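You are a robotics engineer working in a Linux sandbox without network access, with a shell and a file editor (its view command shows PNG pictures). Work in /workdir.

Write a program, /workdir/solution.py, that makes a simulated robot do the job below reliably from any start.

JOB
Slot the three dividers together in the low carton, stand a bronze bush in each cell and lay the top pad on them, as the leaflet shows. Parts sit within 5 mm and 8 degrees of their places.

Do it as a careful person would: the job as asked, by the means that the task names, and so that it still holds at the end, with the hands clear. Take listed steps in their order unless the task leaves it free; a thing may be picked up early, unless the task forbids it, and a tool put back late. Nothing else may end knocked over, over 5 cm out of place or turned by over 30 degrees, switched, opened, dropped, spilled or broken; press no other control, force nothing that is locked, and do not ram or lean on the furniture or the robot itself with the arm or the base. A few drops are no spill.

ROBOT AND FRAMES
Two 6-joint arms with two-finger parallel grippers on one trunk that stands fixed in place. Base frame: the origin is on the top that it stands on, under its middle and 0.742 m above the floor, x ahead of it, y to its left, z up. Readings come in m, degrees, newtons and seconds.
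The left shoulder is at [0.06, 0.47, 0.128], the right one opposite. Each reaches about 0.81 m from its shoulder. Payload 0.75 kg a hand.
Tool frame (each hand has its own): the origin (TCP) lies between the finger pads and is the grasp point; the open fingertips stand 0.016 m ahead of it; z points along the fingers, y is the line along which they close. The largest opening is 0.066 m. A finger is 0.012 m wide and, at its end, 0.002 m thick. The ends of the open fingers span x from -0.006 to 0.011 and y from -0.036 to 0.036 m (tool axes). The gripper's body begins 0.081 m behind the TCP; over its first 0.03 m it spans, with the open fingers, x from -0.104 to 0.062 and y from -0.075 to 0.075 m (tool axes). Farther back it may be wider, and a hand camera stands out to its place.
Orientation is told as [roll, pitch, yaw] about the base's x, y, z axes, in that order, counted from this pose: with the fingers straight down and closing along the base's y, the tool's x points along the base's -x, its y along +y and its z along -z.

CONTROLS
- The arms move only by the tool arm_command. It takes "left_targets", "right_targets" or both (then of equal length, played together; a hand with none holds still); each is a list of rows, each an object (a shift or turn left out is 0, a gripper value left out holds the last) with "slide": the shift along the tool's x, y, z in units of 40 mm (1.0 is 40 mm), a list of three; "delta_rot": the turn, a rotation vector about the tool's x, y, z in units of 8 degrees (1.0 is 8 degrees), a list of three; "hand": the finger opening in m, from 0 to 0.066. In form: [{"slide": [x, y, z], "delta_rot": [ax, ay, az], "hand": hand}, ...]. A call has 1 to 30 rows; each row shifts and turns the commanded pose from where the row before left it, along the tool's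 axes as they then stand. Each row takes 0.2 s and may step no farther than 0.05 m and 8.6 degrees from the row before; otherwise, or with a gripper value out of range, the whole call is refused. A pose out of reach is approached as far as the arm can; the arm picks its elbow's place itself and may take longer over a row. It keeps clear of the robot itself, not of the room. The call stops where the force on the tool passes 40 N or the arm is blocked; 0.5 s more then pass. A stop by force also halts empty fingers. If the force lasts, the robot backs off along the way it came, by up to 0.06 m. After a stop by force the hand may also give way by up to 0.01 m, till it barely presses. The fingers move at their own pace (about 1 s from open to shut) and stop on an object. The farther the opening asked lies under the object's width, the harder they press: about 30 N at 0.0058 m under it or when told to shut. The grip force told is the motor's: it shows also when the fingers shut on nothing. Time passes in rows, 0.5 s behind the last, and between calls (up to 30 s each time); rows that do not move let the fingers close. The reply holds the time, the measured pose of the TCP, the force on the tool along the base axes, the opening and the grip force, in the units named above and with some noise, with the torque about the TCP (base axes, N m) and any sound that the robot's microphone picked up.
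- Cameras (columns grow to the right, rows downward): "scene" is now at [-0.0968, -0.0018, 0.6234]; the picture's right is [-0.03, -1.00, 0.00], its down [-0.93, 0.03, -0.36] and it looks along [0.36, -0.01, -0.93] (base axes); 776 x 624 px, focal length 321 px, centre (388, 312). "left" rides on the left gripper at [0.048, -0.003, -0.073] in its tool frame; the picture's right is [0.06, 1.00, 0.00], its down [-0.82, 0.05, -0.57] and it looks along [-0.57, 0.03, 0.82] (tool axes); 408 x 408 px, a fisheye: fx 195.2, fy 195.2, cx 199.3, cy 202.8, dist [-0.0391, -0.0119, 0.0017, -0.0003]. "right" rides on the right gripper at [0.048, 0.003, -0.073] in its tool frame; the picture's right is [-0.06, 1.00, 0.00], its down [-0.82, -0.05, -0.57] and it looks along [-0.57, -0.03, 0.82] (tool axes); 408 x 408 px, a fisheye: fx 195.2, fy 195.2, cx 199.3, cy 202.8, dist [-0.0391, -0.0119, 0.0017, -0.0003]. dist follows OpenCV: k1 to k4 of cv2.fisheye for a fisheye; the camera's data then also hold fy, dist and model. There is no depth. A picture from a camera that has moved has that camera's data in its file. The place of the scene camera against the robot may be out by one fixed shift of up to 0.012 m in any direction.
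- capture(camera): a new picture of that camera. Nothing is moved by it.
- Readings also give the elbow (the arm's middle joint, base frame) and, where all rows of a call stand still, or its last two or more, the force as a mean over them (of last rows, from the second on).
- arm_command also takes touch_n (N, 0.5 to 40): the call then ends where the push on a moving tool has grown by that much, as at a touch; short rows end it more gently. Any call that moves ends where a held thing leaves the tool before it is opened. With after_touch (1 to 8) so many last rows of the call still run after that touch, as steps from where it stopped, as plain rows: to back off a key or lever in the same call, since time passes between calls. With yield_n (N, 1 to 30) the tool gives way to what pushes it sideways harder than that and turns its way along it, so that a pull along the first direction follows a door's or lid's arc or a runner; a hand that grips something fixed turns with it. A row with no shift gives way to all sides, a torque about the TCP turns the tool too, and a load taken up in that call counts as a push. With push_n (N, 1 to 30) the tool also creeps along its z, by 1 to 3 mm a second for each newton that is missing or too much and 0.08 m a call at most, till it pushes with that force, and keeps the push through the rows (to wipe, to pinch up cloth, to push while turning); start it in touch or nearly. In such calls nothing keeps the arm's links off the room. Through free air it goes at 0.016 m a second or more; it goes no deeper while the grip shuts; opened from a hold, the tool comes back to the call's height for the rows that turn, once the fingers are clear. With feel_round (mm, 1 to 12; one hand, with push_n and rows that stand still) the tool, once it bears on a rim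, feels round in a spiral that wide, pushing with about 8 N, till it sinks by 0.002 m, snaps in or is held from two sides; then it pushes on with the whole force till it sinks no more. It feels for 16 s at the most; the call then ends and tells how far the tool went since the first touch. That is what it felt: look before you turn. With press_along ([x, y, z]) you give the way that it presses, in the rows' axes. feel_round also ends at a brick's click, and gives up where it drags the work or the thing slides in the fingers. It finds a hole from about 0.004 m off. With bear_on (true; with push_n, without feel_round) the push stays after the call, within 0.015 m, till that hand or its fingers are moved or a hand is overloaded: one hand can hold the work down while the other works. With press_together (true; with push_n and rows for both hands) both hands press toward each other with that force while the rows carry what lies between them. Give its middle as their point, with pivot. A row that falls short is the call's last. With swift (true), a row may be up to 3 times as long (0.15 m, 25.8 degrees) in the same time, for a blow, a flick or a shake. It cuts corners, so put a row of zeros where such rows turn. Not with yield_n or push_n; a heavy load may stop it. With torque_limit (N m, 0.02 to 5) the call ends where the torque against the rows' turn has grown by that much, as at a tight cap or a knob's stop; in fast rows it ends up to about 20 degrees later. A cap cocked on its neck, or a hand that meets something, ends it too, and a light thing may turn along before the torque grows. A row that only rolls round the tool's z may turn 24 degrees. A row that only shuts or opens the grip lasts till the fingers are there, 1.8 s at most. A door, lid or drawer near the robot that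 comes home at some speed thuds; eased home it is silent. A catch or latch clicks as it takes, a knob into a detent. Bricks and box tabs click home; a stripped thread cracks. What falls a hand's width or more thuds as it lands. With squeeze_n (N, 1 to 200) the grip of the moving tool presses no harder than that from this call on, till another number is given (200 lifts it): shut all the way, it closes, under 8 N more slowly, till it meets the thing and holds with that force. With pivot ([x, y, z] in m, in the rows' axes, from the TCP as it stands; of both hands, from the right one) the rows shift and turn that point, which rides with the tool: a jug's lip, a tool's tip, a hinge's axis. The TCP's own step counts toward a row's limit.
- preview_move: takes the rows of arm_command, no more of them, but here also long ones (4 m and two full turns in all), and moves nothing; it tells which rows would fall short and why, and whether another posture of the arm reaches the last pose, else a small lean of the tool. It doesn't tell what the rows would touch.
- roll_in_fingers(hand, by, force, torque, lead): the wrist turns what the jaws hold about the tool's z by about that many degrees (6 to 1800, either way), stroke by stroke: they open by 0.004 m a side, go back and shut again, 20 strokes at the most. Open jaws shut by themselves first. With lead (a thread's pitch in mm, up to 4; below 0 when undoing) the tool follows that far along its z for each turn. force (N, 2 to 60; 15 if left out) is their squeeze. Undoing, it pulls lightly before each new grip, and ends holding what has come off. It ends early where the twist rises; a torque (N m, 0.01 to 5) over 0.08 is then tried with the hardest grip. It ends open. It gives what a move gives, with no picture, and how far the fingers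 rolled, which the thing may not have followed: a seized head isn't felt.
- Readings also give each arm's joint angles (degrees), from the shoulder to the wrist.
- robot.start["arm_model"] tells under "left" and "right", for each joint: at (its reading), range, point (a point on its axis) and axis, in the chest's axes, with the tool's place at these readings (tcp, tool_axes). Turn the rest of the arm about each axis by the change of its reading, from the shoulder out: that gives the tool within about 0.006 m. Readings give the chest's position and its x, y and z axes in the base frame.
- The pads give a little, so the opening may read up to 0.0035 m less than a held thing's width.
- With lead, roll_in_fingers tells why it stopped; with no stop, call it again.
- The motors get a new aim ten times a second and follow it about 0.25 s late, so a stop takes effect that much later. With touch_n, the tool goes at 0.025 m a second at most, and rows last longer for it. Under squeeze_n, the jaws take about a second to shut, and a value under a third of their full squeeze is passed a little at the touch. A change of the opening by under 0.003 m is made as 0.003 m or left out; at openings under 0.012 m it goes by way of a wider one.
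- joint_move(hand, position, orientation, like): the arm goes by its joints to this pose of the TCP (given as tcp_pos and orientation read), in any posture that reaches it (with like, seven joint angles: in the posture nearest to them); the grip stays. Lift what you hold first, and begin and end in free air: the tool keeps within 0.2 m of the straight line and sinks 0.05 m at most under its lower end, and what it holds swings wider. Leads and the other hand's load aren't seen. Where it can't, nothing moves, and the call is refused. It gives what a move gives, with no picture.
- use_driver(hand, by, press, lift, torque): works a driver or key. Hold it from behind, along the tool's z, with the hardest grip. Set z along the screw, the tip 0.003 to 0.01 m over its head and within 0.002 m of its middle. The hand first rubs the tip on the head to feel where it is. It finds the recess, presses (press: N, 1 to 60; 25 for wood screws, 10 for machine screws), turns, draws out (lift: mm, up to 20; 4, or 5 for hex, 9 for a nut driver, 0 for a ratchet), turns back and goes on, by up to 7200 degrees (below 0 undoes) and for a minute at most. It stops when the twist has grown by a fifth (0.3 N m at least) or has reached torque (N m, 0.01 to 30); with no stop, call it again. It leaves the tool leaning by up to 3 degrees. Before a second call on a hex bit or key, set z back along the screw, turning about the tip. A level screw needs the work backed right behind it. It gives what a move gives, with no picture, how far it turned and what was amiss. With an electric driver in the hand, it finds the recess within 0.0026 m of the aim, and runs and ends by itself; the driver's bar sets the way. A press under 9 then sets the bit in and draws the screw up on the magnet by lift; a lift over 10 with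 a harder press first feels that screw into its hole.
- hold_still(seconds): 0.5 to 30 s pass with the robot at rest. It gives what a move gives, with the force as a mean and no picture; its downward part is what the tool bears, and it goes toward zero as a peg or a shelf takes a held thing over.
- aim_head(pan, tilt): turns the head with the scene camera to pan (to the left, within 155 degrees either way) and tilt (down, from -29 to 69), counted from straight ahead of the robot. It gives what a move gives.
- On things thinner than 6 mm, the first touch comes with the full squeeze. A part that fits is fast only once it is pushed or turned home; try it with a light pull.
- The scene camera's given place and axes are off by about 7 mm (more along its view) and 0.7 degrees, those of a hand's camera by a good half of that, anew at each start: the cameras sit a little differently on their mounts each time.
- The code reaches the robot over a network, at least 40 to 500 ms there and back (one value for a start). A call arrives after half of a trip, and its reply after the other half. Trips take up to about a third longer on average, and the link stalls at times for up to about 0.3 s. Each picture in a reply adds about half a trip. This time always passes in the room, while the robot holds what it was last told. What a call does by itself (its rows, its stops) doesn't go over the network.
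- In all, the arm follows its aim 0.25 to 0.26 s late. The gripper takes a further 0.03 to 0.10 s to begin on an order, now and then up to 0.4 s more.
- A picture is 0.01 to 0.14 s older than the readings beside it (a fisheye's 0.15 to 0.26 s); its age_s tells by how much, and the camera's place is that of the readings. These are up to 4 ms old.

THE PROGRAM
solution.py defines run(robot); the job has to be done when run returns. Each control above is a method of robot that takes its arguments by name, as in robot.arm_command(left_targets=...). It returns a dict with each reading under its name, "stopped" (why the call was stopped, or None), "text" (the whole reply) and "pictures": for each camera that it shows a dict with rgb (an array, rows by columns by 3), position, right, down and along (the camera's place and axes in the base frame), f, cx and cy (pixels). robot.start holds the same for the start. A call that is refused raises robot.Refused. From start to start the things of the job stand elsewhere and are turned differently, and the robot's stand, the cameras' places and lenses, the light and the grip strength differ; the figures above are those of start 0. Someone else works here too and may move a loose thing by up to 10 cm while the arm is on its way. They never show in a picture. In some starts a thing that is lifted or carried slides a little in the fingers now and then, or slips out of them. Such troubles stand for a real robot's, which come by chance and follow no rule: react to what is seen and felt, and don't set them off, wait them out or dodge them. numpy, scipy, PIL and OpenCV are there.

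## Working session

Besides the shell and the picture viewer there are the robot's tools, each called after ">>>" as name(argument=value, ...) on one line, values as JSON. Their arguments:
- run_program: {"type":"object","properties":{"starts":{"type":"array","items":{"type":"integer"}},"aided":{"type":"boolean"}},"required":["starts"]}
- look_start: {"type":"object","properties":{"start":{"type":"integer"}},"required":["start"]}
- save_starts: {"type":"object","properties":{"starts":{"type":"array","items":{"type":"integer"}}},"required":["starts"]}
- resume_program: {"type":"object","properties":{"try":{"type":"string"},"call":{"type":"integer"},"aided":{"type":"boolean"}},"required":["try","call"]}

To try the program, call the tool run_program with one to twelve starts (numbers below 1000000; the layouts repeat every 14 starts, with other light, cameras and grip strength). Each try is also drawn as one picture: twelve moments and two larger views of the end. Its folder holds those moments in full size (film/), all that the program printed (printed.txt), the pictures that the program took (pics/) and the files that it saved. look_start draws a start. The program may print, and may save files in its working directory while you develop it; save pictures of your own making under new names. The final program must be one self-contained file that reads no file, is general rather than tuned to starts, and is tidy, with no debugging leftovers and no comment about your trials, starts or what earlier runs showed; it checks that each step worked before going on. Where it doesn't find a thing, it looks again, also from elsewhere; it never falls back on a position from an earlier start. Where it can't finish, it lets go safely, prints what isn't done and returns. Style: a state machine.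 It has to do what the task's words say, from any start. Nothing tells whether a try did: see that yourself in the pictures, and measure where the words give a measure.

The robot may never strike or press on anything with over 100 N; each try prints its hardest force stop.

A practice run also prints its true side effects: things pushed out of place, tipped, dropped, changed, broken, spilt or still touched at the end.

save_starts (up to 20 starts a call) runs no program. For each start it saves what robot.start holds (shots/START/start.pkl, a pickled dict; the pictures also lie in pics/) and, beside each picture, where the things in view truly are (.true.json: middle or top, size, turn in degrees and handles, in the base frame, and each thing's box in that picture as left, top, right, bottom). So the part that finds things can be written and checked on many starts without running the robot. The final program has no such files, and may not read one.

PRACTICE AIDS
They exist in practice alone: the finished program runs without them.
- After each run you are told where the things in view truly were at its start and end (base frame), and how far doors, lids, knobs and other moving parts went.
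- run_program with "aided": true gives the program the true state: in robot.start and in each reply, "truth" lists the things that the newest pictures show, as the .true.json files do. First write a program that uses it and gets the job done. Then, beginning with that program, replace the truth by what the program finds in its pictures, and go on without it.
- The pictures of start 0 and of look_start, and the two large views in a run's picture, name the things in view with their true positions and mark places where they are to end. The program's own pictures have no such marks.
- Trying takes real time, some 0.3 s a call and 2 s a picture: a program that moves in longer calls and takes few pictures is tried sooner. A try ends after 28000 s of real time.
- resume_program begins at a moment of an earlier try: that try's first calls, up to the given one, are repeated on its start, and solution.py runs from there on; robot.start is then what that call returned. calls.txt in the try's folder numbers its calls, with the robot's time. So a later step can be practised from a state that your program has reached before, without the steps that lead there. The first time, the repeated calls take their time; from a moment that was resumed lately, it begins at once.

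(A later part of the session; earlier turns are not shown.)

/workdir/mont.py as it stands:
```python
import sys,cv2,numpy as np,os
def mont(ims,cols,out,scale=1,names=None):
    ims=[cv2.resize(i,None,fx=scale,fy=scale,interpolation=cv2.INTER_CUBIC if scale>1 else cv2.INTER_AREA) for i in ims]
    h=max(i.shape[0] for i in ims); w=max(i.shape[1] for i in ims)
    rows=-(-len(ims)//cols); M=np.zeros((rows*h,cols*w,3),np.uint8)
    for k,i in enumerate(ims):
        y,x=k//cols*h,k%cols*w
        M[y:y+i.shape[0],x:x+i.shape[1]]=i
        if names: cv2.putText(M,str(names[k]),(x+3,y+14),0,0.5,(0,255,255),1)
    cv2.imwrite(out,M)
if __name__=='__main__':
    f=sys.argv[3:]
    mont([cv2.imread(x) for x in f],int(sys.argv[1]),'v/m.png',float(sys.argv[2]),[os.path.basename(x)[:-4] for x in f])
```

```bash
cd /workdir && cat src/h_*.py src/i_*.py src/j_*.py
```

```text
# --------------------------------------------------------------------------
# What is believed: frames whose errors share one Kalman filter
# --------------------------------------------------------------------------


def doubt(shift, turn):
    """Six standard deviations from shifts in millimetres and turns in degrees (one or three each)."""
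    return np.r_[np.ones(3) * shift * MM, np.ones(3) * turn * DEG]


class Filter:
    def __init__(self):
        self.frames, self.P = [], np.zeros((0, 0))

    def enrol(self, frame, deviations):
        slot = slice(len(self.P), len(self.P) + len(deviations))
        self.frames.append(frame)
        self.P = np.pad(self.P, (0, len(deviations)))
        self.P[slot, slot] = np.diag(np.square(deviations))
        return slot

    def fade(self, slot, keep, covariance):
        self.P[slot] *= keep
        self.P[:, slot] *= keep
        self.P[slot, slot] += covariance

    def correct(self, H, spread, shift, information):
        """Takes in that a pose with the slope H and the covariance spread was found shifted."""
        prior = np.linalg.inv(spread)
        gain = self.P @ H.T @ prior
        self.P -= gain @ (spread - np.linalg.inv(prior + information)) @ gain.T
        self.P = (self.P + self.P.T) / 2
        for frame in self.frames:
            frame.absorb(gain[frame.slot] @ shift)


class Frame:
    """A roughly known pose in a parent frame, or in the base frame."""

    def __init__(self, errors, deviations, parent=None, local=None):
        self.errors, self.slot = errors, errors.enrol(self, deviations)
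        self.parent, self.local = parent, np.eye(4) if local is None else local

    @property
    def pose(self):
        return self.parent.pose @ self.local if self.parent else self.local

    def slope(self):
        """How the pose is nudged by each of the filter's errors."""
        J = carried_over(self.local) @ self.parent.slope() if self.parent else np.zeros((6, len(self.errors.P)))
        J[:, self.slot] = np.eye(6)
        return J

    def absorb(self, change):
        self.local = nudge(self.local, change)


class Thing(Frame):
    """A thing of the job.  Its parent is what bears it, and None while it is lost."""

    def __init__(self, errors, name, shape):
        super().__init__(errors, np.zeros(6))
        self.name, self.shape = name, shape

    def play(self, deviations):
        """The covariance of such shifts and turns in the parent's axes; a held thing turns about the grip."""
        A = carried_over(self.local if isinstance(self.parent, Arm) else pose(rotation=self.local[:3, :3]))
        return A * np.square(deviations) @ A.T

    def put(self, parent, local, deviations):
        self.parent, self.local = parent, local
        self.errors.fade(self.slot, 0, self.play(deviations))

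    def loosen(self, deviations):
        self.errors.fade(self.slot, 1, self.play(deviations))


# --------------------------------------------------------------------------
# An arm: where it truly is, and how to bring it somewhere despite soft, sticking joints
# --------------------------------------------------------------------------

FULLY_OPEN = 0.066
ZEROS, SAG, BASE, TOOL, STRAY = slice(0, 6), 6, slice(7, 13), slice(13, 19), slice(19, 25)
STRAY_DOUBT = doubt(0.45, (0.22, 0.22, 0.12))
ARM_DOUBT = np.r_[np.array([1.0, 1.3, 1.3, 2.5, 2.5, 2.5]) * DEG, 0.15 * DEG,
                  doubt((8, 6, 4), (0.3, 0.3, 0.01)), doubt((0.4, 0.4, 0.8), 0.3), STRAY_DOUBT]
STICKING = np.array([0.23, 0.58, 0.4, 0.15, 0.12, 0.28]) * DEG
DROOP = np.array([0, 0.14, 0.17, 0.5, 0.5, 0]) * DEG


class Hindered(Exception):
    """A step could not be done as planned."""


class Arm(Frame):
    def __init__(self, errors, side, call, start):
        super().__init__(errors, ARM_DOUBT)
        self.side, self.call = side, call
        self.faults = np.zeros(len(ARM_DOUBT))
        self.faults[SAG], self.faults[TOOL][2] = -0.3 * DEG, -3.4 * MM
        self.home = RAISED + np.eye(6)[0] * JOINT_SIGN[side] * 12 * DEG
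        self.q, self.width = self.home, FULLY_OPEN
        self.read(start)
        self.aim, self.trim, self.aim_known = forward(side, self.q), np.zeros(6), False
        mount = inv(self.aim) @ Picture(start["pictures"][side]).told_pose
        self.camera = Frame(errors, np.zeros(6), self, mount)

    def read(self, reply):
        q = np.delete(reply[f"{self.side}_joint angles"], 2) * DEG * JOINT_SIGN[self.side]
        turn = Rotation.from_euler("xyz", reply[f"{self.side}_orientation"], degrees=True).as_matrix()
        told = pose(reply[f"{self.side}_tcp_pos"], turn @ FINGERS_DOWN)
        J, W = jacobian(self.side, q), weights_for(0.1 * MM, 0.05 * DEG)
        q += np.linalg.solve(J.T @ W @ J + np.eye(6) / (0.08 * DEG) ** 2,
                             J.T @ W @ offset(forward(self.side, q), told))
        keep = math.exp(-norm(q - self.q) / (50 * DEG))
        self.faults[STRAY] *= keep
        self.errors.fade(slice(self.slot.stop - 6, self.slot.stop), keep, np.diag(STRAY_DOUBT ** 2) * (1 - keep ** 2))
        self.q, self.width = q, reply[f"{self.side}_grip_width"]

    def _true_joints(self, q):
        return q + self.faults[ZEROS] + np.eye(6)[2] * self.faults[SAG] * weight_torques(self.side, q)

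    def pose_at(self, q):
        shoulder = pose(SHOULDER[self.side])
        T = nudge(forward(self.side, self._true_joints(q)), self.faults[TOOL] + self.faults[STRAY])
        return nudge(shoulder, self.faults[BASE]) @ inv(shoulder) @ T

    @property
    def pose(self):
        return self.pose_at(self.q)

    def slope(self):
        joints = jacobian(self.side, self._true_joints(self.q))
        J = np.zeros((6, len(self.errors.P)))
        J[:, self.slot] = np.c_[joints, joints[:, 2] * weight_torques(self.side, self.q)[2],
                                carried_over(shifted(self.pose, -SHOULDER[self.side])), np.eye(6), np.eye(6)]
        return J

    def absorb(self, change):
        self.faults += change

    def balls(self):
        return np.r_[carried(self.pose, np.r_[finger_balls(self.width), HAND_BALLS]), link_balls(self.side, self.q)]

    def joints_for(self, T):
        """The joint readings at which the tool truly has the pose T, or None."""
        shoulder = pose(SHOULDER[self.side])
        tool = nudge(np.eye(4), self.faults[TOOL] + self.faults[STRAY])
        true = posture(self.side, shoulder @ inv(nudge(shoulder, self.faults[BASE])) @ T @ inv(tool))
        if true is None:
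            return None
        q = true
        for _ in range(2):
            q = q + true - self._true_joints(q)
        return q if joint_room(q) > 0 else None

    def _send(self, rows, **options):
        for first in range(0, len(rows), 30):
            reply = self.call("arm_command", **{f"{self.side}_targets": rows[first:first + 30]}, **options)
            if reply["stopped"]:
                self.aim, self.aim_known = forward(self.side, self._lifted(self.q)), False
                raise Hindered(f"the {self.side} arm was stopped: {reply['stopped']}")

    def _lifted(self, q):
        return q - DROOP * weight_torques(self.side, q)

    def follow(self, path, free=True):
        """Goes through joint angles, each joint led by what it takes to move it."""
        rows, anchor, sense = [], self.q, np.zeros(6)
        self.trim *= math.exp(-norm(path[-1] - self.q) / (40 * DEG))
        for q in path:
            anchor = np.clip(anchor, q - 0.15 * DEG, q + 0.15 * DEG)
            sense = (q - anchor) / (0.15 * DEG)
            aim = forward(self.side, self._lifted(q) + self.trim + STICKING * sense)
            whole = offset(self.aim, aim)
            for left in range(max(1, math.ceil(norm(whole[:3]) / 0.045), math.ceil(norm(whole[3:]) / (8 * DEG))), 0, -1):
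                step = offset(self.aim, aim) / left
                rows.append({"slide": (step[:3] / 0.04).tolist(), "delta_rot": (step[3:] / (8 * DEG)).tolist()})
                self.aim = nudge(self.aim, step)
        self._send(rows)
        if free:
            self.trim += 0.4 * np.abs(sense) * np.clip(path[-1] - self.q, -0.5 * DEG, 0.5 * DEG)
            self.trim = np.clip(self.trim, -0.8 * DEG, 0.8 * DEG)

    def glide(self, T, pace=10 * MM, free=True):
        """Goes straight to the tool pose T, by about so much a row."""
        start = self.pose
        whole = offset(start, T)
        count = max(1, math.ceil(norm(whole[:3]) / pace), math.ceil(norm(whole[3:]) / (4 * DEG)))
        path = [self.joints_for(nudge(start, whole * part)) for part in eased(count)]
        if any(q is None for q in path):
            raise Hindered(f"the {self.side} arm cannot reach there")
        self.follow(path, free)

    def miss(self, T, point):
        """How far a point of the tool is from where it is at the pose T."""
        return apply(self.pose, point) - apply(T, point)

    def settle(self, T, point=(0, 0, 0), sideways=1.2 * MM, height=1.5 * MM, turn=1.2 * DEG):
        """Corrects the pose until a point of the tool is close enough to its place."""
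        for attempt in range(9):
            miss, ease = self.miss(T, point), 1 + 0.12 * attempt
            if (norm(miss[:2]) < sideways * ease and abs(miss[2]) < height * ease
                    and norm(offset(self.pose, T)[3:]) < turn * ease ** 2):
                return True
            self.glide(T, 5 * MM)
        return False

    def grip(self, width, **options):
        self._send([{"hand": float(width)}] + [{"slide": [0, 0, 0]}] * 3, **options)

    def renew_aim(self):
        """Makes the commanded pose known again; the hand has to be in free air."""
        q = self._lifted(self.q)
        T = forward(self.side, q)
        turn = Rotation.from_matrix(T[:3, :3] @ FINGERS_DOWN).as_euler("xyz", degrees=True)
        self.call("joint_move", hand=self.side, position=T[:3, 3].tolist(), orientation=turn.tolist(),
                  like=np.insert(q * JOINT_SIGN[self.side] / DEG, 2, 0).tolist())
        self.aim, self.trim, self.aim_known = T, np.zeros(6), True


# --------------------------------------------------------------------------
# The bench: the robot, the things, and looking at them
# --------------------------------------------------------------------------

ON_ITS_SIDE = pose(BUSH_RADIUS * Z, rot(-Y * math.pi / 2))
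ON_END = pose(BUSH_LENGTH / 2 * Z)
GROOVES = [pose((0, k * HOLDER_PITCH, HOLDER_FLOOR)) for k in (-1, 0, 1)]
JUST_FOUND = doubt((5, 5, 0.15), (0.1, 0.1, 6))
IN_GROOVE = doubt((1.5, 0.4, 0.3), (1.0, 0.2, 0.4))
STILL = np.zeros(6)


def turned(stance, period, step):
    return [flat_pose(0, 0, 0, yaw * DEG) @ stance for yaw in range(0, period, step)]


class View:
    """A picture, the camera that took it, and how exactly that camera can place a thing."""

    def __init__(self, picture, camera, noise):
        self.picture, self.camera, self.noise = picture, camera, noise


class Bench:
    def __init__(self, robot):
        self.robot, self.errors = robot, Filter()
        self.arms = [Arm(self.errors, side, self.call, robot.start) for side in SIDES]
        self.head = Frame(self.errors, np.zeros(6))
        self.scene_camera = Frame(self.errors, doubt((8, 8, 10), 0.7), self.head)
        self.table = Frame(self.errors, doubt((0, 0, 7), 0))
        self.carton = Thing(self.errors, "carton", CARTON)
        self.holder = Thing(self.errors, "divider holder", HOLDER)
        self.long_divider = Thing(self.errors, "long divider", LONG_DIVIDER)
        self.short_dividers = [Thing(self.errors, "short divider", SHORT_DIVIDER) for _ in range(2)]
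        self.bushes = [Thing(self.errors, "bush", BUSH) for _ in range(6)]
        self.pad = Thing(self.errors, "top pad", PAD)
        self.dividers = [self.long_divider] + self.short_dividers
        self.things = [self.carton, self.holder, self.pad] + self.dividers + self.bushes
        self.leaflet = None

    def call(self, name, **arguments):
        try:
            reply = getattr(self.robot, name)(**arguments)
        except self.robot.Refused as refusal:
            raise Hindered(f"{name} was refused: {refusal}") from None
        for arm in self.arms:
            if f"{arm.side}_tcp_pos" in reply:
                arm.read(reply)
        return reply

    def other(self, arm):
        return self.arms[self.arms[0] is arm]

    def borne_by(self, parent):
        return [thing for thing in self.things if thing.parent is parent]

    def located(self):
        """The things whose places are known."""
        lost = self.borne_by(None)
        return [thing for thing in self.things if thing not in lost and thing.parent not in lost]

    def bodies(self, without=()):
        """[(shape, pose)] of all that is located."""
        bodies = [(thing.shape, thing.pose) for thing in self.located() if thing not in without]
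        return bodies + ([(BATTENS, self.carton.pose)] if self.carton.parent else [])

    # ---- Moving about

    def room(self, arm, without=()):
        held = self.borne_by(arm)
        boxes = [(box, T) for shape, T in self.bodies(held + list(without)) for box in shape.boxes]
        boxes += ROBOT_BOXES + [(block(3000, 3000, -500, 0), self.table.pose)]
        if self.leaflet is not None:
            boxes.append((LEAFLET_AND_STAND, self.leaflet))
        load = [np.r_[point, 1 * MM] for thing in held for point in apply(thing.local, thing.shape.outline(X)[0][::6])]
        return Room(arm, boxes, self.other(arm).balls(), np.reshape(load, (-1, 4)))

    def travel(self, arm, q):
        if q is None:
            raise Hindered(f"the {arm.side} arm cannot reach there")
        if np.abs(q - arm.q).max() < 1.5 * DEG:
            return
        path = self.room(arm).route(arm.q, q, arm.width)
        if path is None:
            raise Hindered(f"the {arm.side} arm has no free way")
        arm.follow(path)

    def park(self, arm):
        self.travel(arm, arm.home)
        if not arm.aim_known:
            arm.renew_aim()

    # ---- Looking

    def look(self, arm=None):
        """A view from an arm's camera or from the head, with the robot's own parts masked."""
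        picture = Picture(self.call("capture", camera=arm.side if arm else "scene")["pictures"][arm.side if arm else "scene"])
        if arm:
            hide_fingers(picture, arm.camera.local, arm.width)
            view = View(picture, arm.camera, doubt(0.15, 0.12))
        else:
            self.head.local = picture.told_pose
            view = View(picture, self.scene_camera, doubt(1.2, 0.7))
        for each in self.arms:
            if each is not arm:
                hide_balls(picture, carried(inv(view.camera.pose), each.balls()))
        return view

    def fit(self, view, thing, play=STILL, whole=False):
        """Fits a thing that may have moved by play; whole takes in what it bears."""
        camera = view.camera.pose
        borne = self.borne_by(thing) if whole else []
        shape = Group([(thing.shape, np.eye(4))] + [(each.shape, each.local) for each in borne])
        guess = inv(camera) @ thing.pose
        others = [(body, inv(camera) @ T) for body, T in self.bodies([thing] + borne)]
        others = [(body, T) for body, T in others if in_line(guess[:3, 3], T[:3, 3])]
        H = thing.slope() - carried_over(guess) @ view.camera.slope()
        spread = H @ self.errors.P @ H.T + thing.play(play) + np.diag(view.noise ** 2)
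        fit = fit_shape(view.picture, shape, guess, spread, others, camera[2, :3])
        return fit, H, spread, offset(guess, fit.pose)

    def measure(self, view, thing, play=STILL, whole=False, support=0.55):
        """Corrects the beliefs by a view of a thing, and tells whether the thing was seen."""
        fit, H, spread, shift = self.fit(view, thing, play, whole)
        if fit.support < support or shift @ np.linalg.solve(spread, shift) > 40:
            return False
        thing.loosen(play)
        self.errors.correct(H, spread, shift, fit.information)
        return True

    def take_stock(self, view):
        """Notes what has left its place on the table, and searches the view for all that is lost."""
        for thing in self.borne_by(self.table):
            fit, _, _, shift = self.fit(view, thing, JUST_FOUND / 3, whole=True)
            if fit.count > 8 and (fit.support < 0.45 or norm(shift[:3]) > 5 * MM or norm(shift[3:]) > 6 * DEG):
                thing.parent = None
        for thing in self.borne_by(None):
            self.search(view, thing)

    def search(self, view, thing):
        """Searches the table in a view for a lost thing, and tells whether it was found."""
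        picture, camera = view.picture, inv(self.table.pose) @ view.camera.pose
        evidence = np.clip((warmth(picture.rgb) - 0.06) / 0.1, 0, 1) * picture.usable
        for shape, T in self.bodies() + ([] if self.leaflet is None else [(LEAFLET, self.leaflet)]):
            evidence[grown(silhouette(picture, shape, inv(view.camera.pose) @ T), 2) > 0] = 0
        parts = [(thing.shape, np.eye(4))] + [(each.shape, each.local) for each in self.borne_by(thing)]
        shape = Group(parts + [(BATTENS, np.eye(4))] * (thing is self.carton))
        candidates = []
        for stances in STANCES[thing.shape]:
            for cover, T in distinct(matches(picture, camera, evidence, shape, stances), 4):
                thing.put(self.table, T, JUST_FOUND)
                fit = self.fit(view, thing, whole=True)[0]
                candidates.append((cover + fit.support, T))
        merit, T = max(candidates, key=lambda candidate: candidate[0], default=(0, None))
        if merit > 1.15:
            thing.put(self.table, T, JUST_FOUND * (2, 2, 1, 1, 1, 1))
            if self.measure(view, thing, whole=True, support=0.45):
                return True
        thing.parent = None
        return False


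STANCES = {CARTON: [turned(np.eye(4), 180, 6)], HOLDER: [turned(np.eye(4), 360, 6)],
           PAD: [turned(np.eye(4), 180, 6)], BUSH: [turned(ON_ITS_SIDE, 180, 10), [ON_END]],
           LONG_DIVIDER: [], SHORT_DIVIDER: []}
```

```bash
cd /workdir && cat src/k_*.py src/l_*.py src/z_dev.py; cat sf.py dev.py
```

```text
# --------------------------------------------------------------------------
# Choosing how to hold a thing and where to look from
# --------------------------------------------------------------------------

PINCH = np.array([4, 0, 8.5]) * MM
HALF_TURN = flat_pose(0, 0, 0, math.pi)
LEAST_GAP = 1.5 * MM


class Hold:
    """A way to hold a thing: its pose in the tool's frame, its width, and the opening to take it with."""

    def __init__(self, spot, tilt, width, opening, cost=0.0):
        self.local = pose(PINCH) @ inv(pose(np.array(spot) * MM, rot(Y * tilt * DEG) @ FINGERS_DOWN))
        self.width, self.opening, self.cost = width, opening, cost


# A bush is taken aslant near one end, so that the hand stays over the table both
# where the bush lies and where it stands.  A short divider is taken beside its slot.
HOLDS = {
    LONG_DIVIDER: [Hold((0, 0, 41), tilt, CARD, 22 * MM, abs(tilt) / 40) for tilt in (0, -20, 20)],
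    SHORT_DIVIDER: [Hold((x, 0, 42), 0, CARD, 20 * MM, cost) for x, cost in ((-18, 0), (18, 0.5))],
    PAD: [Hold((0, 0, 19), tilt, CARD, 26 * MM, abs(tilt) / 40) for tilt in (0, -20, 20, -35, 35)],
    BUSH: [Hold((0, 0, 14), tilt, 2 * BUSH_RADIUS, opening * MM, abs(tilt - 47) / 30 + (50 - opening) / 30)
           for tilt in (47, 42, 55, 62) for opening in (50, 42)],
}
SHIFTING_HOLDS = [Hold((0, 0, z), tilt, 2 * BUSH_RADIUS, opening * MM, abs(tilt - 90) / 60 + (50 - opening) / 30)
                  for tilt in (90, 75, 105, 60, 120) for z in (0, -14, 14) for opening in (50, 39)]


def guises(shape, T):
    """The poses that are the same as T for this shape."""
    if shape is not BUSH:
        return [T, T @ HALF_TURN]
    axis = T[:3, 2]
    if abs(axis[2]) > 0.7:
        return [pose(T[:3, 3], swing(Z, axis * np.sign(axis[2])) @ rot(Z * yaw * DEG)) for yaw in range(0, 360, 15)]
    across = unit(np.cross(axis, Z))
    return [pose(T[:3, 3], np.c_[np.cross(across, axis), s * across, s * axis]) for s in (1, -1)]


def effort(room, T, width, rise):
    """How awkward it is to come straight down to the tool pose T from so high; infinite if impossible."""
    path = [room.arm.joints_for(shifted(T, Z * height)) for height in np.linspace(0, rise, 5 if rise else 1)]
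    if any(q is None for q in path) or norm(offset(room.arm.pose_at(path[0]), T)[3:]) > 0.5 * DEG:
        return math.inf
    gaps = np.array([room.gap(q, width) for q in path])
    if gaps.min() < LEAST_GAP or np.abs(np.diff(path, axis=0)).max(initial=0) > 30 * DEG:
        return math.inf
    return (np.mean(10 * MM / (gaps + 2 * MM)) + 4 * DEG / (min(map(joint_room, path)) + 0.5 * DEG)
            + (20 * DEG / min(q[4] for q in path)) ** 2 + 15 * DEG / min(q[2] for q in path))


def easiest(options):
    """The values of the cheapest possible one among options (cost, values...), or None."""
    best = min(options, key=lambda option: option[0], default=(math.inf,))
    return best[1:] if best[0] < math.inf else None


def viewpoint(arm, spot, azimuth, tilt, distance, aside=-0.08):
    """The tool pose from which the hand's camera sees a spot, clear of the fingers."""
    R = rot(Z * azimuth) @ rot(-Y * tilt) @ FINGERS_DOWN
    return pose(spot - R @ (arm.camera.local[:3, 3] + distance * unit((aside, 0, 1))), R)


def outward(arm, spot):
    return heading(spot - SHOULDER[arm.side])


# --------------------------------------------------------------------------
# The job, as a state machine: each state returns the next one
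# --------------------------------------------------------------------------

MOVED = doubt((4, 4, 0.1), (0.1, 0.1, 8))
JOSTLED = doubt((0.5, 0.5, 0.05), (0.05, 0.05, 0.4))
SLID = doubt((1.5, 0.3, 1.5), (1.0, 3.0, 1.0))
SET_DOWN = doubt((1.5, 1.5, 1.0), (1.5, 1.5, 1.5))


class Job:
    def __init__(self, robot):
        self.bench = Bench(robot)
        self.arm = self.thing = self.hold = self.guise = self.seat = None

    def run(self):
        state = self.set_up
        while state:
            state = state()

    # ---- States

    def set_up(self):
        bench = self.bench
        bench.call("aim_head", pan=0, tilt=68)
        view = bench.look()
        bench.leaflet = find_leaflet(view.picture, view.camera.pose, 0)
        for arm in bench.arms:
            bench.park(arm)
            shots = []
            for width in (25 * MM, FULLY_OPEN):
                arm.grip(width)
                shots.append((bench.look(arm).picture, arm.width))
            arm.camera.local, trust = locate_camera_on_hand(arm.camera.local, shots)
        for divider, groove in zip(bench.dividers, GROOVES):
            divider.put(bench.holder, groove, IN_GROOVE)
        bench.take_stock(bench.look())
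        for arm in bench.arms:
            for swivel, tilt, distance in ((0, 0, 0.18), (-50, 0, 0.15), (50, 0, 0.15), (70, 30, 0.16), (-70, 30, 0.16), (0, 25, 0.15)):
                spot = apply(bench.carton.pose, CARTON_HEIGHT * Z)
                T = viewpoint(arm, spot, outward(arm, spot) + swivel * DEG, tilt * DEG, distance)
                q = arm.joints_for(T)
                if q is not None and bench.room(arm).gap(q, arm.width) > 15 * MM:
                    bench.travel(arm, q)
                    bench.measure(bench.look(arm), bench.carton)
            bench.park(arm)
        return self.survey

    def survey(self):
        bench = self.bench
        for arm in bench.arms:
            bench.park(arm)
        bench.take_stock(bench.look())
        return self.choose

    def choose(self):
        bench = self.bench
        for kind in ([bench.long_divider], bench.short_dividers, bench.bushes, [bench.pad]):
            due = [thing for thing in kind if thing.parent is not bench.carton]
            if due:
                break
        else:
            return None
        options = []
        for arm, hold in itertools.product(bench.arms, HOLDS[due[0].shape]):
            putting = min(option[0] for option in self.ways_to_seat(arm, due[0], hold.local, hold.width))
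            for thing in due:
                if thing in bench.located():
                    options += [(cost + putting, *rest) for cost, *rest in self.ways_to_take(arm, thing, hold)]
        self.arm, self.thing, self.hold, self.guise = easiest(options)
        return self.pick

    def pick(self):
        bench, arm, thing, hold = self.bench, self.arm, self.thing, self.hold

        def above(height):
            return shifted(thing.pose @ self.guise @ inv(hold.local), Z * height)

        arm.grip(FULLY_OPEN)
        bench.travel(arm, arm.joints_for(above(70 * MM)))
        if not self.sight(thing, MOVED):
            return self.survey
        arm.glide(above(35 * MM))
        if not self.sight(thing, JOSTLED):
            arm.glide(above(70 * MM))
            return self.survey
        arm.grip(hold.opening)
        arm.settle(above(28 * MM), PINCH, 2 * MM, 4 * MM, 2 * DEG)
        arm.glide(above(4 * MM), 5 * MM)
        self.sight(thing, JOSTLED)
        arm.settle(above(0), PINCH, 1 * MM, 1.2 * MM)
        arm.grip(0)
        thing.put(arm, squared(inv(arm.pose) @ thing.pose @ self.guise), SLID / 2)
        arm.glide(shifted(arm.pose, Z * 20 * MM), 4 * MM)
        arm.glide(shifted(arm.pose, Z * 55 * MM))
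        bench.measure(bench.look(arm), thing, SLID)
        return self.carry

    def carry(self):
        bench, arm, thing = self.bench, self.arm, self.thing
        self.seat, = easiest(self.ways_to_seat(arm, thing, thing.local, self.hold.width))
        bench.travel(arm, arm.joints_for(self.over_seat(self.entry() + 18 * MM)))
        watcher = bench.other(arm)
        if thing.shape is not BUSH:
            room, spot = bench.room(watcher), apply(bench.carton.pose, CARTON_HEIGHT * Z)
            poses = [viewpoint(watcher, spot, heading(bench.carton.pose[:3, 0]) + azimuth * DEG, 40 * DEG, distance, -0.3)
                     for azimuth in (45, 135, 225, 315) for distance in (0.22, 0.25, 0.28)]
            T, = easiest((effort(room, T, FULLY_OPEN, 0) + 5 * norm(T[:3, 3] - spot), T) for T in poses)
            watcher.grip(FULLY_OPEN)
            bench.travel(watcher, watcher.joints_for(T))
        return self.insert

    def insert(self):
        bench, arm, thing = self.bench, self.arm, self.thing
        self.watch(SLID)
        entry = self.entry()
        arm.settle(self.over_seat(entry + 6 * MM), self.foot(), 2 * MM, 2 * MM)
        self.watch(SLID / 3)
        arm.settle(self.over_seat(entry + 3 * MM), self.foot(), 0.7 * MM, 1.5 * MM, 0.8 * DEG)
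        end = self.release_height(bench.room(arm), self.over_seat(0), self.hold.width) if thing.shape is BUSH else -1.5 * MM
        for height in np.linspace(entry + 3 * MM, end, math.ceil((entry - end) / (6 * MM)) + 1)[1:]:
            arm.glide(self.over_seat(height), 3 * MM, free=False)
            print('   lower', round(height / MM), arm.miss(self.over_seat(height), self.foot()) / MM)
        self.watch(SLID / 3)
        arm.grip(self.hold.width + 9 * MM)
        thing.put(bench.carton, self.seat, SET_DOWN)
        if thing.shape is not BUSH:
            arm.grip(20 * MM)
        arm.glide(shifted(arm.pose, Z * 20 * MM), 4 * MM)
        arm.glide(shifted(arm.pose, Z * 40 * MM))
        arm.grip(FULLY_OPEN)
        view = bench.look(arm)
        bench.measure(view, bench.carton, JOSTLED)
        bench.measure(view, thing)
        return self.survey

    # ---- Helpers

    def watch(self, play):
        bench = self.bench
        for arm in [self.arm] + [bench.other(self.arm)] * (self.thing.shape is not BUSH):
            view = bench.look(arm)
            bench.measure(view, self.thing, play)
            bench.measure(view, bench.carton)

    def sight(self, thing, play):
        bench = self.bench
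        view = bench.look(self.arm)
        if thing.parent is bench.holder:
            return bench.measure(view, bench.holder, play, whole=True) and bench.measure(view, thing)
        return bench.measure(view, thing, play)

    def foot(self):
        return apply(self.thing.local, -Z * BUSH_LENGTH / 2 * (self.thing.shape is BUSH))

    def entry(self):
        """How high over its seat the held thing clears the carton's rim."""
        return CARTON_HEIGHT - CARTON_FLOOR - BUSH_LENGTH * (self.thing.shape is PAD)

    def over_seat(self, height):
        return self.bench.carton.pose @ shifted(self.seat, Z * height) @ inv(self.thing.local)

    def free_seats(self, thing):
        taken = [each.local for each in self.bench.borne_by(self.bench.carton) if each.shape is thing.shape]
        return [T for T in SEATS[thing.shape] if all(norm(T[:2, 3] - U[:2, 3]) > 15 * MM for U in taken)]

    def release_height(self, room, T, width):
        fingers = finger_balls(width + 9 * MM)
        return next((height for height in np.arange(15, 60) * MM
                     if box_gap(carried(shifted(T, Z * height), fingers), room.corners, room.poses) > 3 * MM), 60 * MM)

    def ways_to_seat(self, arm, thing, local, width):
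        room = self.bench.room(arm, [thing])
        for seat in self.free_seats(thing)[:1]:
            for guise in guises(thing.shape, seat):
                T = self.bench.carton.pose @ guise @ inv(local)
                low = self.release_height(room, T, width) if thing.shape is BUSH else 0
                yield effort(room, shifted(T, Z * low), width + 9 * MM, 75 * MM - low), guise

    def ways_to_take(self, arm, thing, hold):
        room = self.bench.room(arm, [thing])
        for guise in guises(thing.shape, thing.pose):
            yield (hold.cost + effort(room, guise @ inv(hold.local), hold.opening, 70 * MM),
                   arm, thing, hold, inv(thing.pose) @ guise)


def squared(local):
    """A thing's pose in the tool's frame once the fingers have centred it."""
    T = pose(PINCH, swing(local[:3, 1], Y)) @ shifted(local, -PINCH)
    return shifted(T, -Y * T[1, 3])


SEATS = {LONG_DIVIDER: [pose(CARTON_FLOOR * Z)],
         SHORT_DIVIDER: [flat_pose(x, 0, CARTON_FLOOR, math.pi / 2) for x in (-SLOT_X, SLOT_X)],
         BUSH: [flat_pose(*cell, CARTON_FLOOR + BUSH_LENGTH / 2, 0) for cell in CELLS],
         PAD: [pose((CARTON_FLOOR + BUSH_LENGTH) * Z)]}


def run(robot):
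    Job(robot).run()


# ---- development wrapper: records every call ----
import pickle as _pickle, traceback as _tb, time as _time, os as _os
_LOG = []; _U = np.r_[[MM]*3,[DEG]*3]; _S = {'pic':0,'truth':[],'t':0}
_KNOWN=('t:','left_','right_','chest','head pan','left joints','right joints','taken')
class _Rec:
    def __init__(s, robot):
        s._r = robot; s.start = robot.start; s.Refused = robot.Refused
    def __getattr__(s, name):
        f = getattr(s._r, name)
        def call(**kw):
            try:
                r = f(**kw)
            except s.Refused as e:
                _LOG.append((name, kw, {'refused': str(e)})); print('REFUSED', name, e); raise
            k = dict(r); k['pictures'] = {c: {a: (None if a == 'rgb' else b) for a, b in p.items()} for c, p in r['pictures'].items()}
            _LOG.append((name, kw, k)); _S['t']=r.get('t',_S['t'])
            if name=='capture': _S['pic']+=1; _S['truth']=r.get('truth',[])
            else:
                x=[l for l in r['text'].split('\n') if l and not l.startswith(_KNOWN)]
                if x: print('   NOTE',len(_LOG),name,' / '.join(x)[:400])
            return r
        return call
def _wrap(cls,name,after=None,before=None):
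    f=getattr(cls,name)
    def g(self,*a,**k):
        b=before(self,*a,**k) if before else None
        r=f(self,*a,**k)
        if after: after(self,r,b,*a,**k)
        return r
    g.__name__=name; setattr(cls,name,g)
_FITS=[]
_NAMES={id(v):k for k,v in list(globals().items()) if isinstance(v,(Blocks,Tube))}
def _desc(sh): return [(_NAMES[id(s)],T) for s,T in sh.parts] if isinstance(sh,Group) else [(_NAMES[id(sh)],np.eye(4))]
_fs=fit_shape
def fit_shape(picture,shape,guess,spread,others,up,*a,**k):
    f=_fs(picture,shape,guess,spread,others,up,*a,**k); d=offset(guess,f.pose)
    _S['fit']=dict(pic=_S['pic'],call=len(_LOG),usable=cv2.imencode('.png',picture.usable)[1],shape=_desc(shape),guess=guess,spread=spread,others=[(_NAMES[id(s)],T) for s,T in others],up=up,pose=f.pose,support=f.support,count=f.count,d=d,chi=d@np.linalg.solve(spread,d))
    return f
def _meas(self,ok,b,view,thing,*a,**k):
    f=_S['fit']; f['ok']=ok; f['cam']=getattr(view.camera.parent,'side','scene'); f['name']=thing.name; f['on']=getattr(thing.parent,'name',None) or getattr(thing.parent,'side','table'); _FITS.append(f)
    print(f"   f{len(_FITS)-1} {f['cam']} {thing.name}@{f['on']} {'ok' if ok else 'NO'} s{f['support']:.2f} n{f['count']:.0f} chi{f['chi']:.0f}",' '.join(f'{v:.1f}' for v in f['d']/_U))
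_wrap(Bench,'measure',_meas)
def _tr(self,r,b,view):
    c=[t for t in _S['truth'] if 'carton' in t['name']]
    if c:
        C=flat_pose(*c[0]['centre'][:2],c[0]['foot_top_z'][0],c[0]['yaw']*DEG)
        o=[f"{t['name'][:5]}({' '.join(f'{v:.0f}' for v in apply(inv(C),t['centre'])/MM)} y{wrap(t['yaw']-c[0]['yaw'],90)*('bush' not in t['name']):.0f} t{t['tilt']})" for t in _S['truth'] if t is not c[0] and (abs(apply(inv(C),t['centre'])[:2])<(.06,.04)).all()]
        print('   TRUE',*o)
    l=[t.name for t in self.things if t not in self.located()]
    if l: print('   LOST',l)
_wrap(Bench,'take_stock',_tr)
_wrap(Arm,'settle',lambda s,r,b,T,point=(0,0,0),*a,**k: print('   settle',len(_LOG)-b,r,(s.miss(T,point)/MM).round(1),round(norm(offset(s.pose,T)[3:])/DEG,1)),lambda *a,**k:len(_LOG))
_wrap(Arm,'grip',lambda s,r,b,w,**k: w<.001 and print('   grip',s.width,_LOG[-1][2][s.side+'_grip_force']))
for _n in ('set_up','calibrate','survey','choose','pick','carry','insert','release','check','recover','lay_aside','press','finish','hand_over','hunt'):
    if hasattr(Job,_n): _wrap(Job,_n,before=lambda s,_n=_n: print(f"[{_S['t']:.0f}s c{len(_LOG)}] {_n}",*((s.arm.side,s.thing.name,(s.thing.pose[:3,3]/MM).round(),(s.arm.q/DEG).round(),s.arm.width) if _n in('pick','carry','insert') else ())))
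_run = run
def run(robot):
    np.set_printoptions(precision=1, suppress=True, linewidth=200)
    try:
        _run(_Rec(robot))
    except Exception:
        print('CRASH',_tb.format_exc())
    finally:
        print('cpu',_time.process_time()); _pickle.dump((robot.start, _LOG), open('log.pkl', 'wb')); _pickle.dump(_FITS,open('fits.pkl','wb'))
from dev import *
import sys
exec(src('abcdefg'))
a=sys.argv[1:]; full='full' in a; g='g' in a; ims=[]
for x in a:
    if '_' in x: R=Run(x,globals())
    elif x.isdigit(): ims.append(R.show(int(x),zoom=204 if full else None,guess=g))
    elif x[0]=='c': ims.append(draw(R.picture(int(x[1:])),[],1.17))
mont(ims,min(4,len(ims)) if len(ims) not in(5,6,9) else 3,'v/m.png')
import pickle,cv2,numpy as np,glob,json
from mont import mont
np.set_printoptions(precision=2,suppress=True,linewidth=200)
def load(run):
    st,L=pickle.load(open(glob.glob(f'runs/{run}/log.pkl')[0],'rb'))
    return st,L
def pic(r,c):
    p=dict(r['pictures'][c])
    if p['rgb'].ndim<3: p['rgb']=cv2.imdecode(p['rgb'],1)
    return p
def shot(s):
    d=pickle.load(open(f'shots/{s}/start.pkl','rb')); d['truth']=json.load(open(f'shots/{s}/pics/000_scene.true.json'))['things']; return d
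def src(*names):
    return ''.join(open(f).read() for f in sorted(glob.glob('src/*.py')) if f[4] in names[0])
def draw(p,outlines,k=2,box=None):
    im=(255*(p.rgb[...,::-1].clip(0,255)/255)**0.8).astype(np.uint8); im[p.usable==0,0]=70
    x0,y0,x1,y1=box or (0,0,im.shape[1],im.shape[0])
    im=cv2.resize(im[y0:y1,x0:x1],None,fx=k,fy=k,interpolation=cv2.INTER_CUBIC)
    for o,c in zip(outlines,[(0,255,0),(0,0,255),(255,255,0),(255,0,255)]*9):
        for u in (o.uv if hasattr(o,'uv') else o):
            x,y=((u-[x0,y0]+.5)*k-.5).round().astype(int)
            if 0<=x<im.shape[1] and 0<=y<im.shape[0]: cv2.circle(im,(x,y),1,c,-1)
    return im
def dims(G,shape,views,fix=(),free=True,reach=3):
    """least-squares corrections of the shape's coordinates"""
    rows=[];keys={}
    for p,T,oth in views:
        o=G['Outline'](p,shape,T,oth,T[:3,2])
        if len(o.uv)<5: continue
        idx=[np.argmin(((shape.points-q)**2).sum(1)) for q in o.points]; tg=shape.tangents[idx]
        miss,tr=G['assign'](*o.steps(p,reach),np.zeros(len(idx)),reach/3)
        sl=p.slope(G['apply'](T,o.points),o.normals)@T[:3,:3]; J=np.c_[sl,np.cross(o.points,sl)]; D=np.zeros((len(idx),80))
        for i,(q,t) in enumerate(zip(o.points,tg)):
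            if abs(t).max()<.999: continue
            for a in range(3):
                if abs(t[a])<.1:
                    k=keys.setdefault((a,round(abs(q[a])*1000,2)),len(keys)); D[i,k]=sl[i,a]*(np.sign(q[a]) if a<2 else 1)*1e-3
        w=np.sqrt(tr*o.share); J=J*w[:,None];D=D*w[:,None];m=miss*w
        if free:
            Q=np.linalg.qr(J)[0]; D=D-Q@(Q.T@D); m=m-Q@(Q.T@m)
        rows.append((D,m))
    D=np.vstack([r[0] for r in rows]);m=np.concatenate([r[1] for r in rows]);H=D.T@D+np.eye(80)*.5
    for k in fix: H[keys[k],keys[k]]+=1e8
    x=np.linalg.solve(H,D.T@m);sg=np.sqrt(np.diag(np.linalg.inv(H)))
    print('rms',m.std(),'; '.join(f"{'xyz'[k[0]]}{k[1]}->{k[1]+x[i]:.2f}({sg[i]:.2f})" for k,i in sorted(keys.items())))
class Run:
    def __init__(s,run,G):
        s.dir=glob.glob(f'runs/{run}')[0]; s.G=G; s.F=pickle.load(open(s.dir+'/fits.pkl','rb')); s.start,s.L=load(run)
    def picture(s,call):
        n,kw,r=s.L[call-1]; c=kw['camera']; d=dict(r['pictures'][c]); fs=sorted(glob.glob(f'{s.dir}/pics/*.png'),key=lambda f:int(f.split('/')[-1].split('_')[0]))
        fs=fs[-sum(l[0]=='capture' for l in s.L):]
        d['rgb']=cv2.imread(fs[sum(l[0]=='capture' for l in s.L[:call])-1])[...,::-1]; return s.G['Picture'](d)
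    def get(s,i):
        f=s.F[i]; G=s.G; p=s.picture(f['call']); p.usable=cv2.imdecode(f['usable'],0)
        return p,G['Group']([(G[n],T) for n,T in f['shape']]),[(G[n],T) for n,T in f['others']],f
    def show(s,i,size=480,zoom=None,guess=False):
        p,sh,oth,f=s.get(i); G=s.G; o=[G['Outline'](p,sh,f[k],oth,f['up']) for k in ('pose','guess')[:1+guess]]
        uv=p.project(G['apply'](f['pose'],np.vstack(sh.hulls))).clip(0,p.usable.shape[::-1]); c=(uv.min(0)+uv.max(0))/2; h=int(min(204,zoom or max(np.ptp(uv,axis=0))/2+25)); c=np.clip(c,h,np.array(p.usable.shape[::-1])-h).astype(int)
        im=draw(p,o,size/2/h,(*(c-h),*(c+h))); cv2.putText(im,f"f{i} {f['cam']} {f['name']} {f['support']:.2f}",(3,14),0,.5,(0,255,255),1); return im
```

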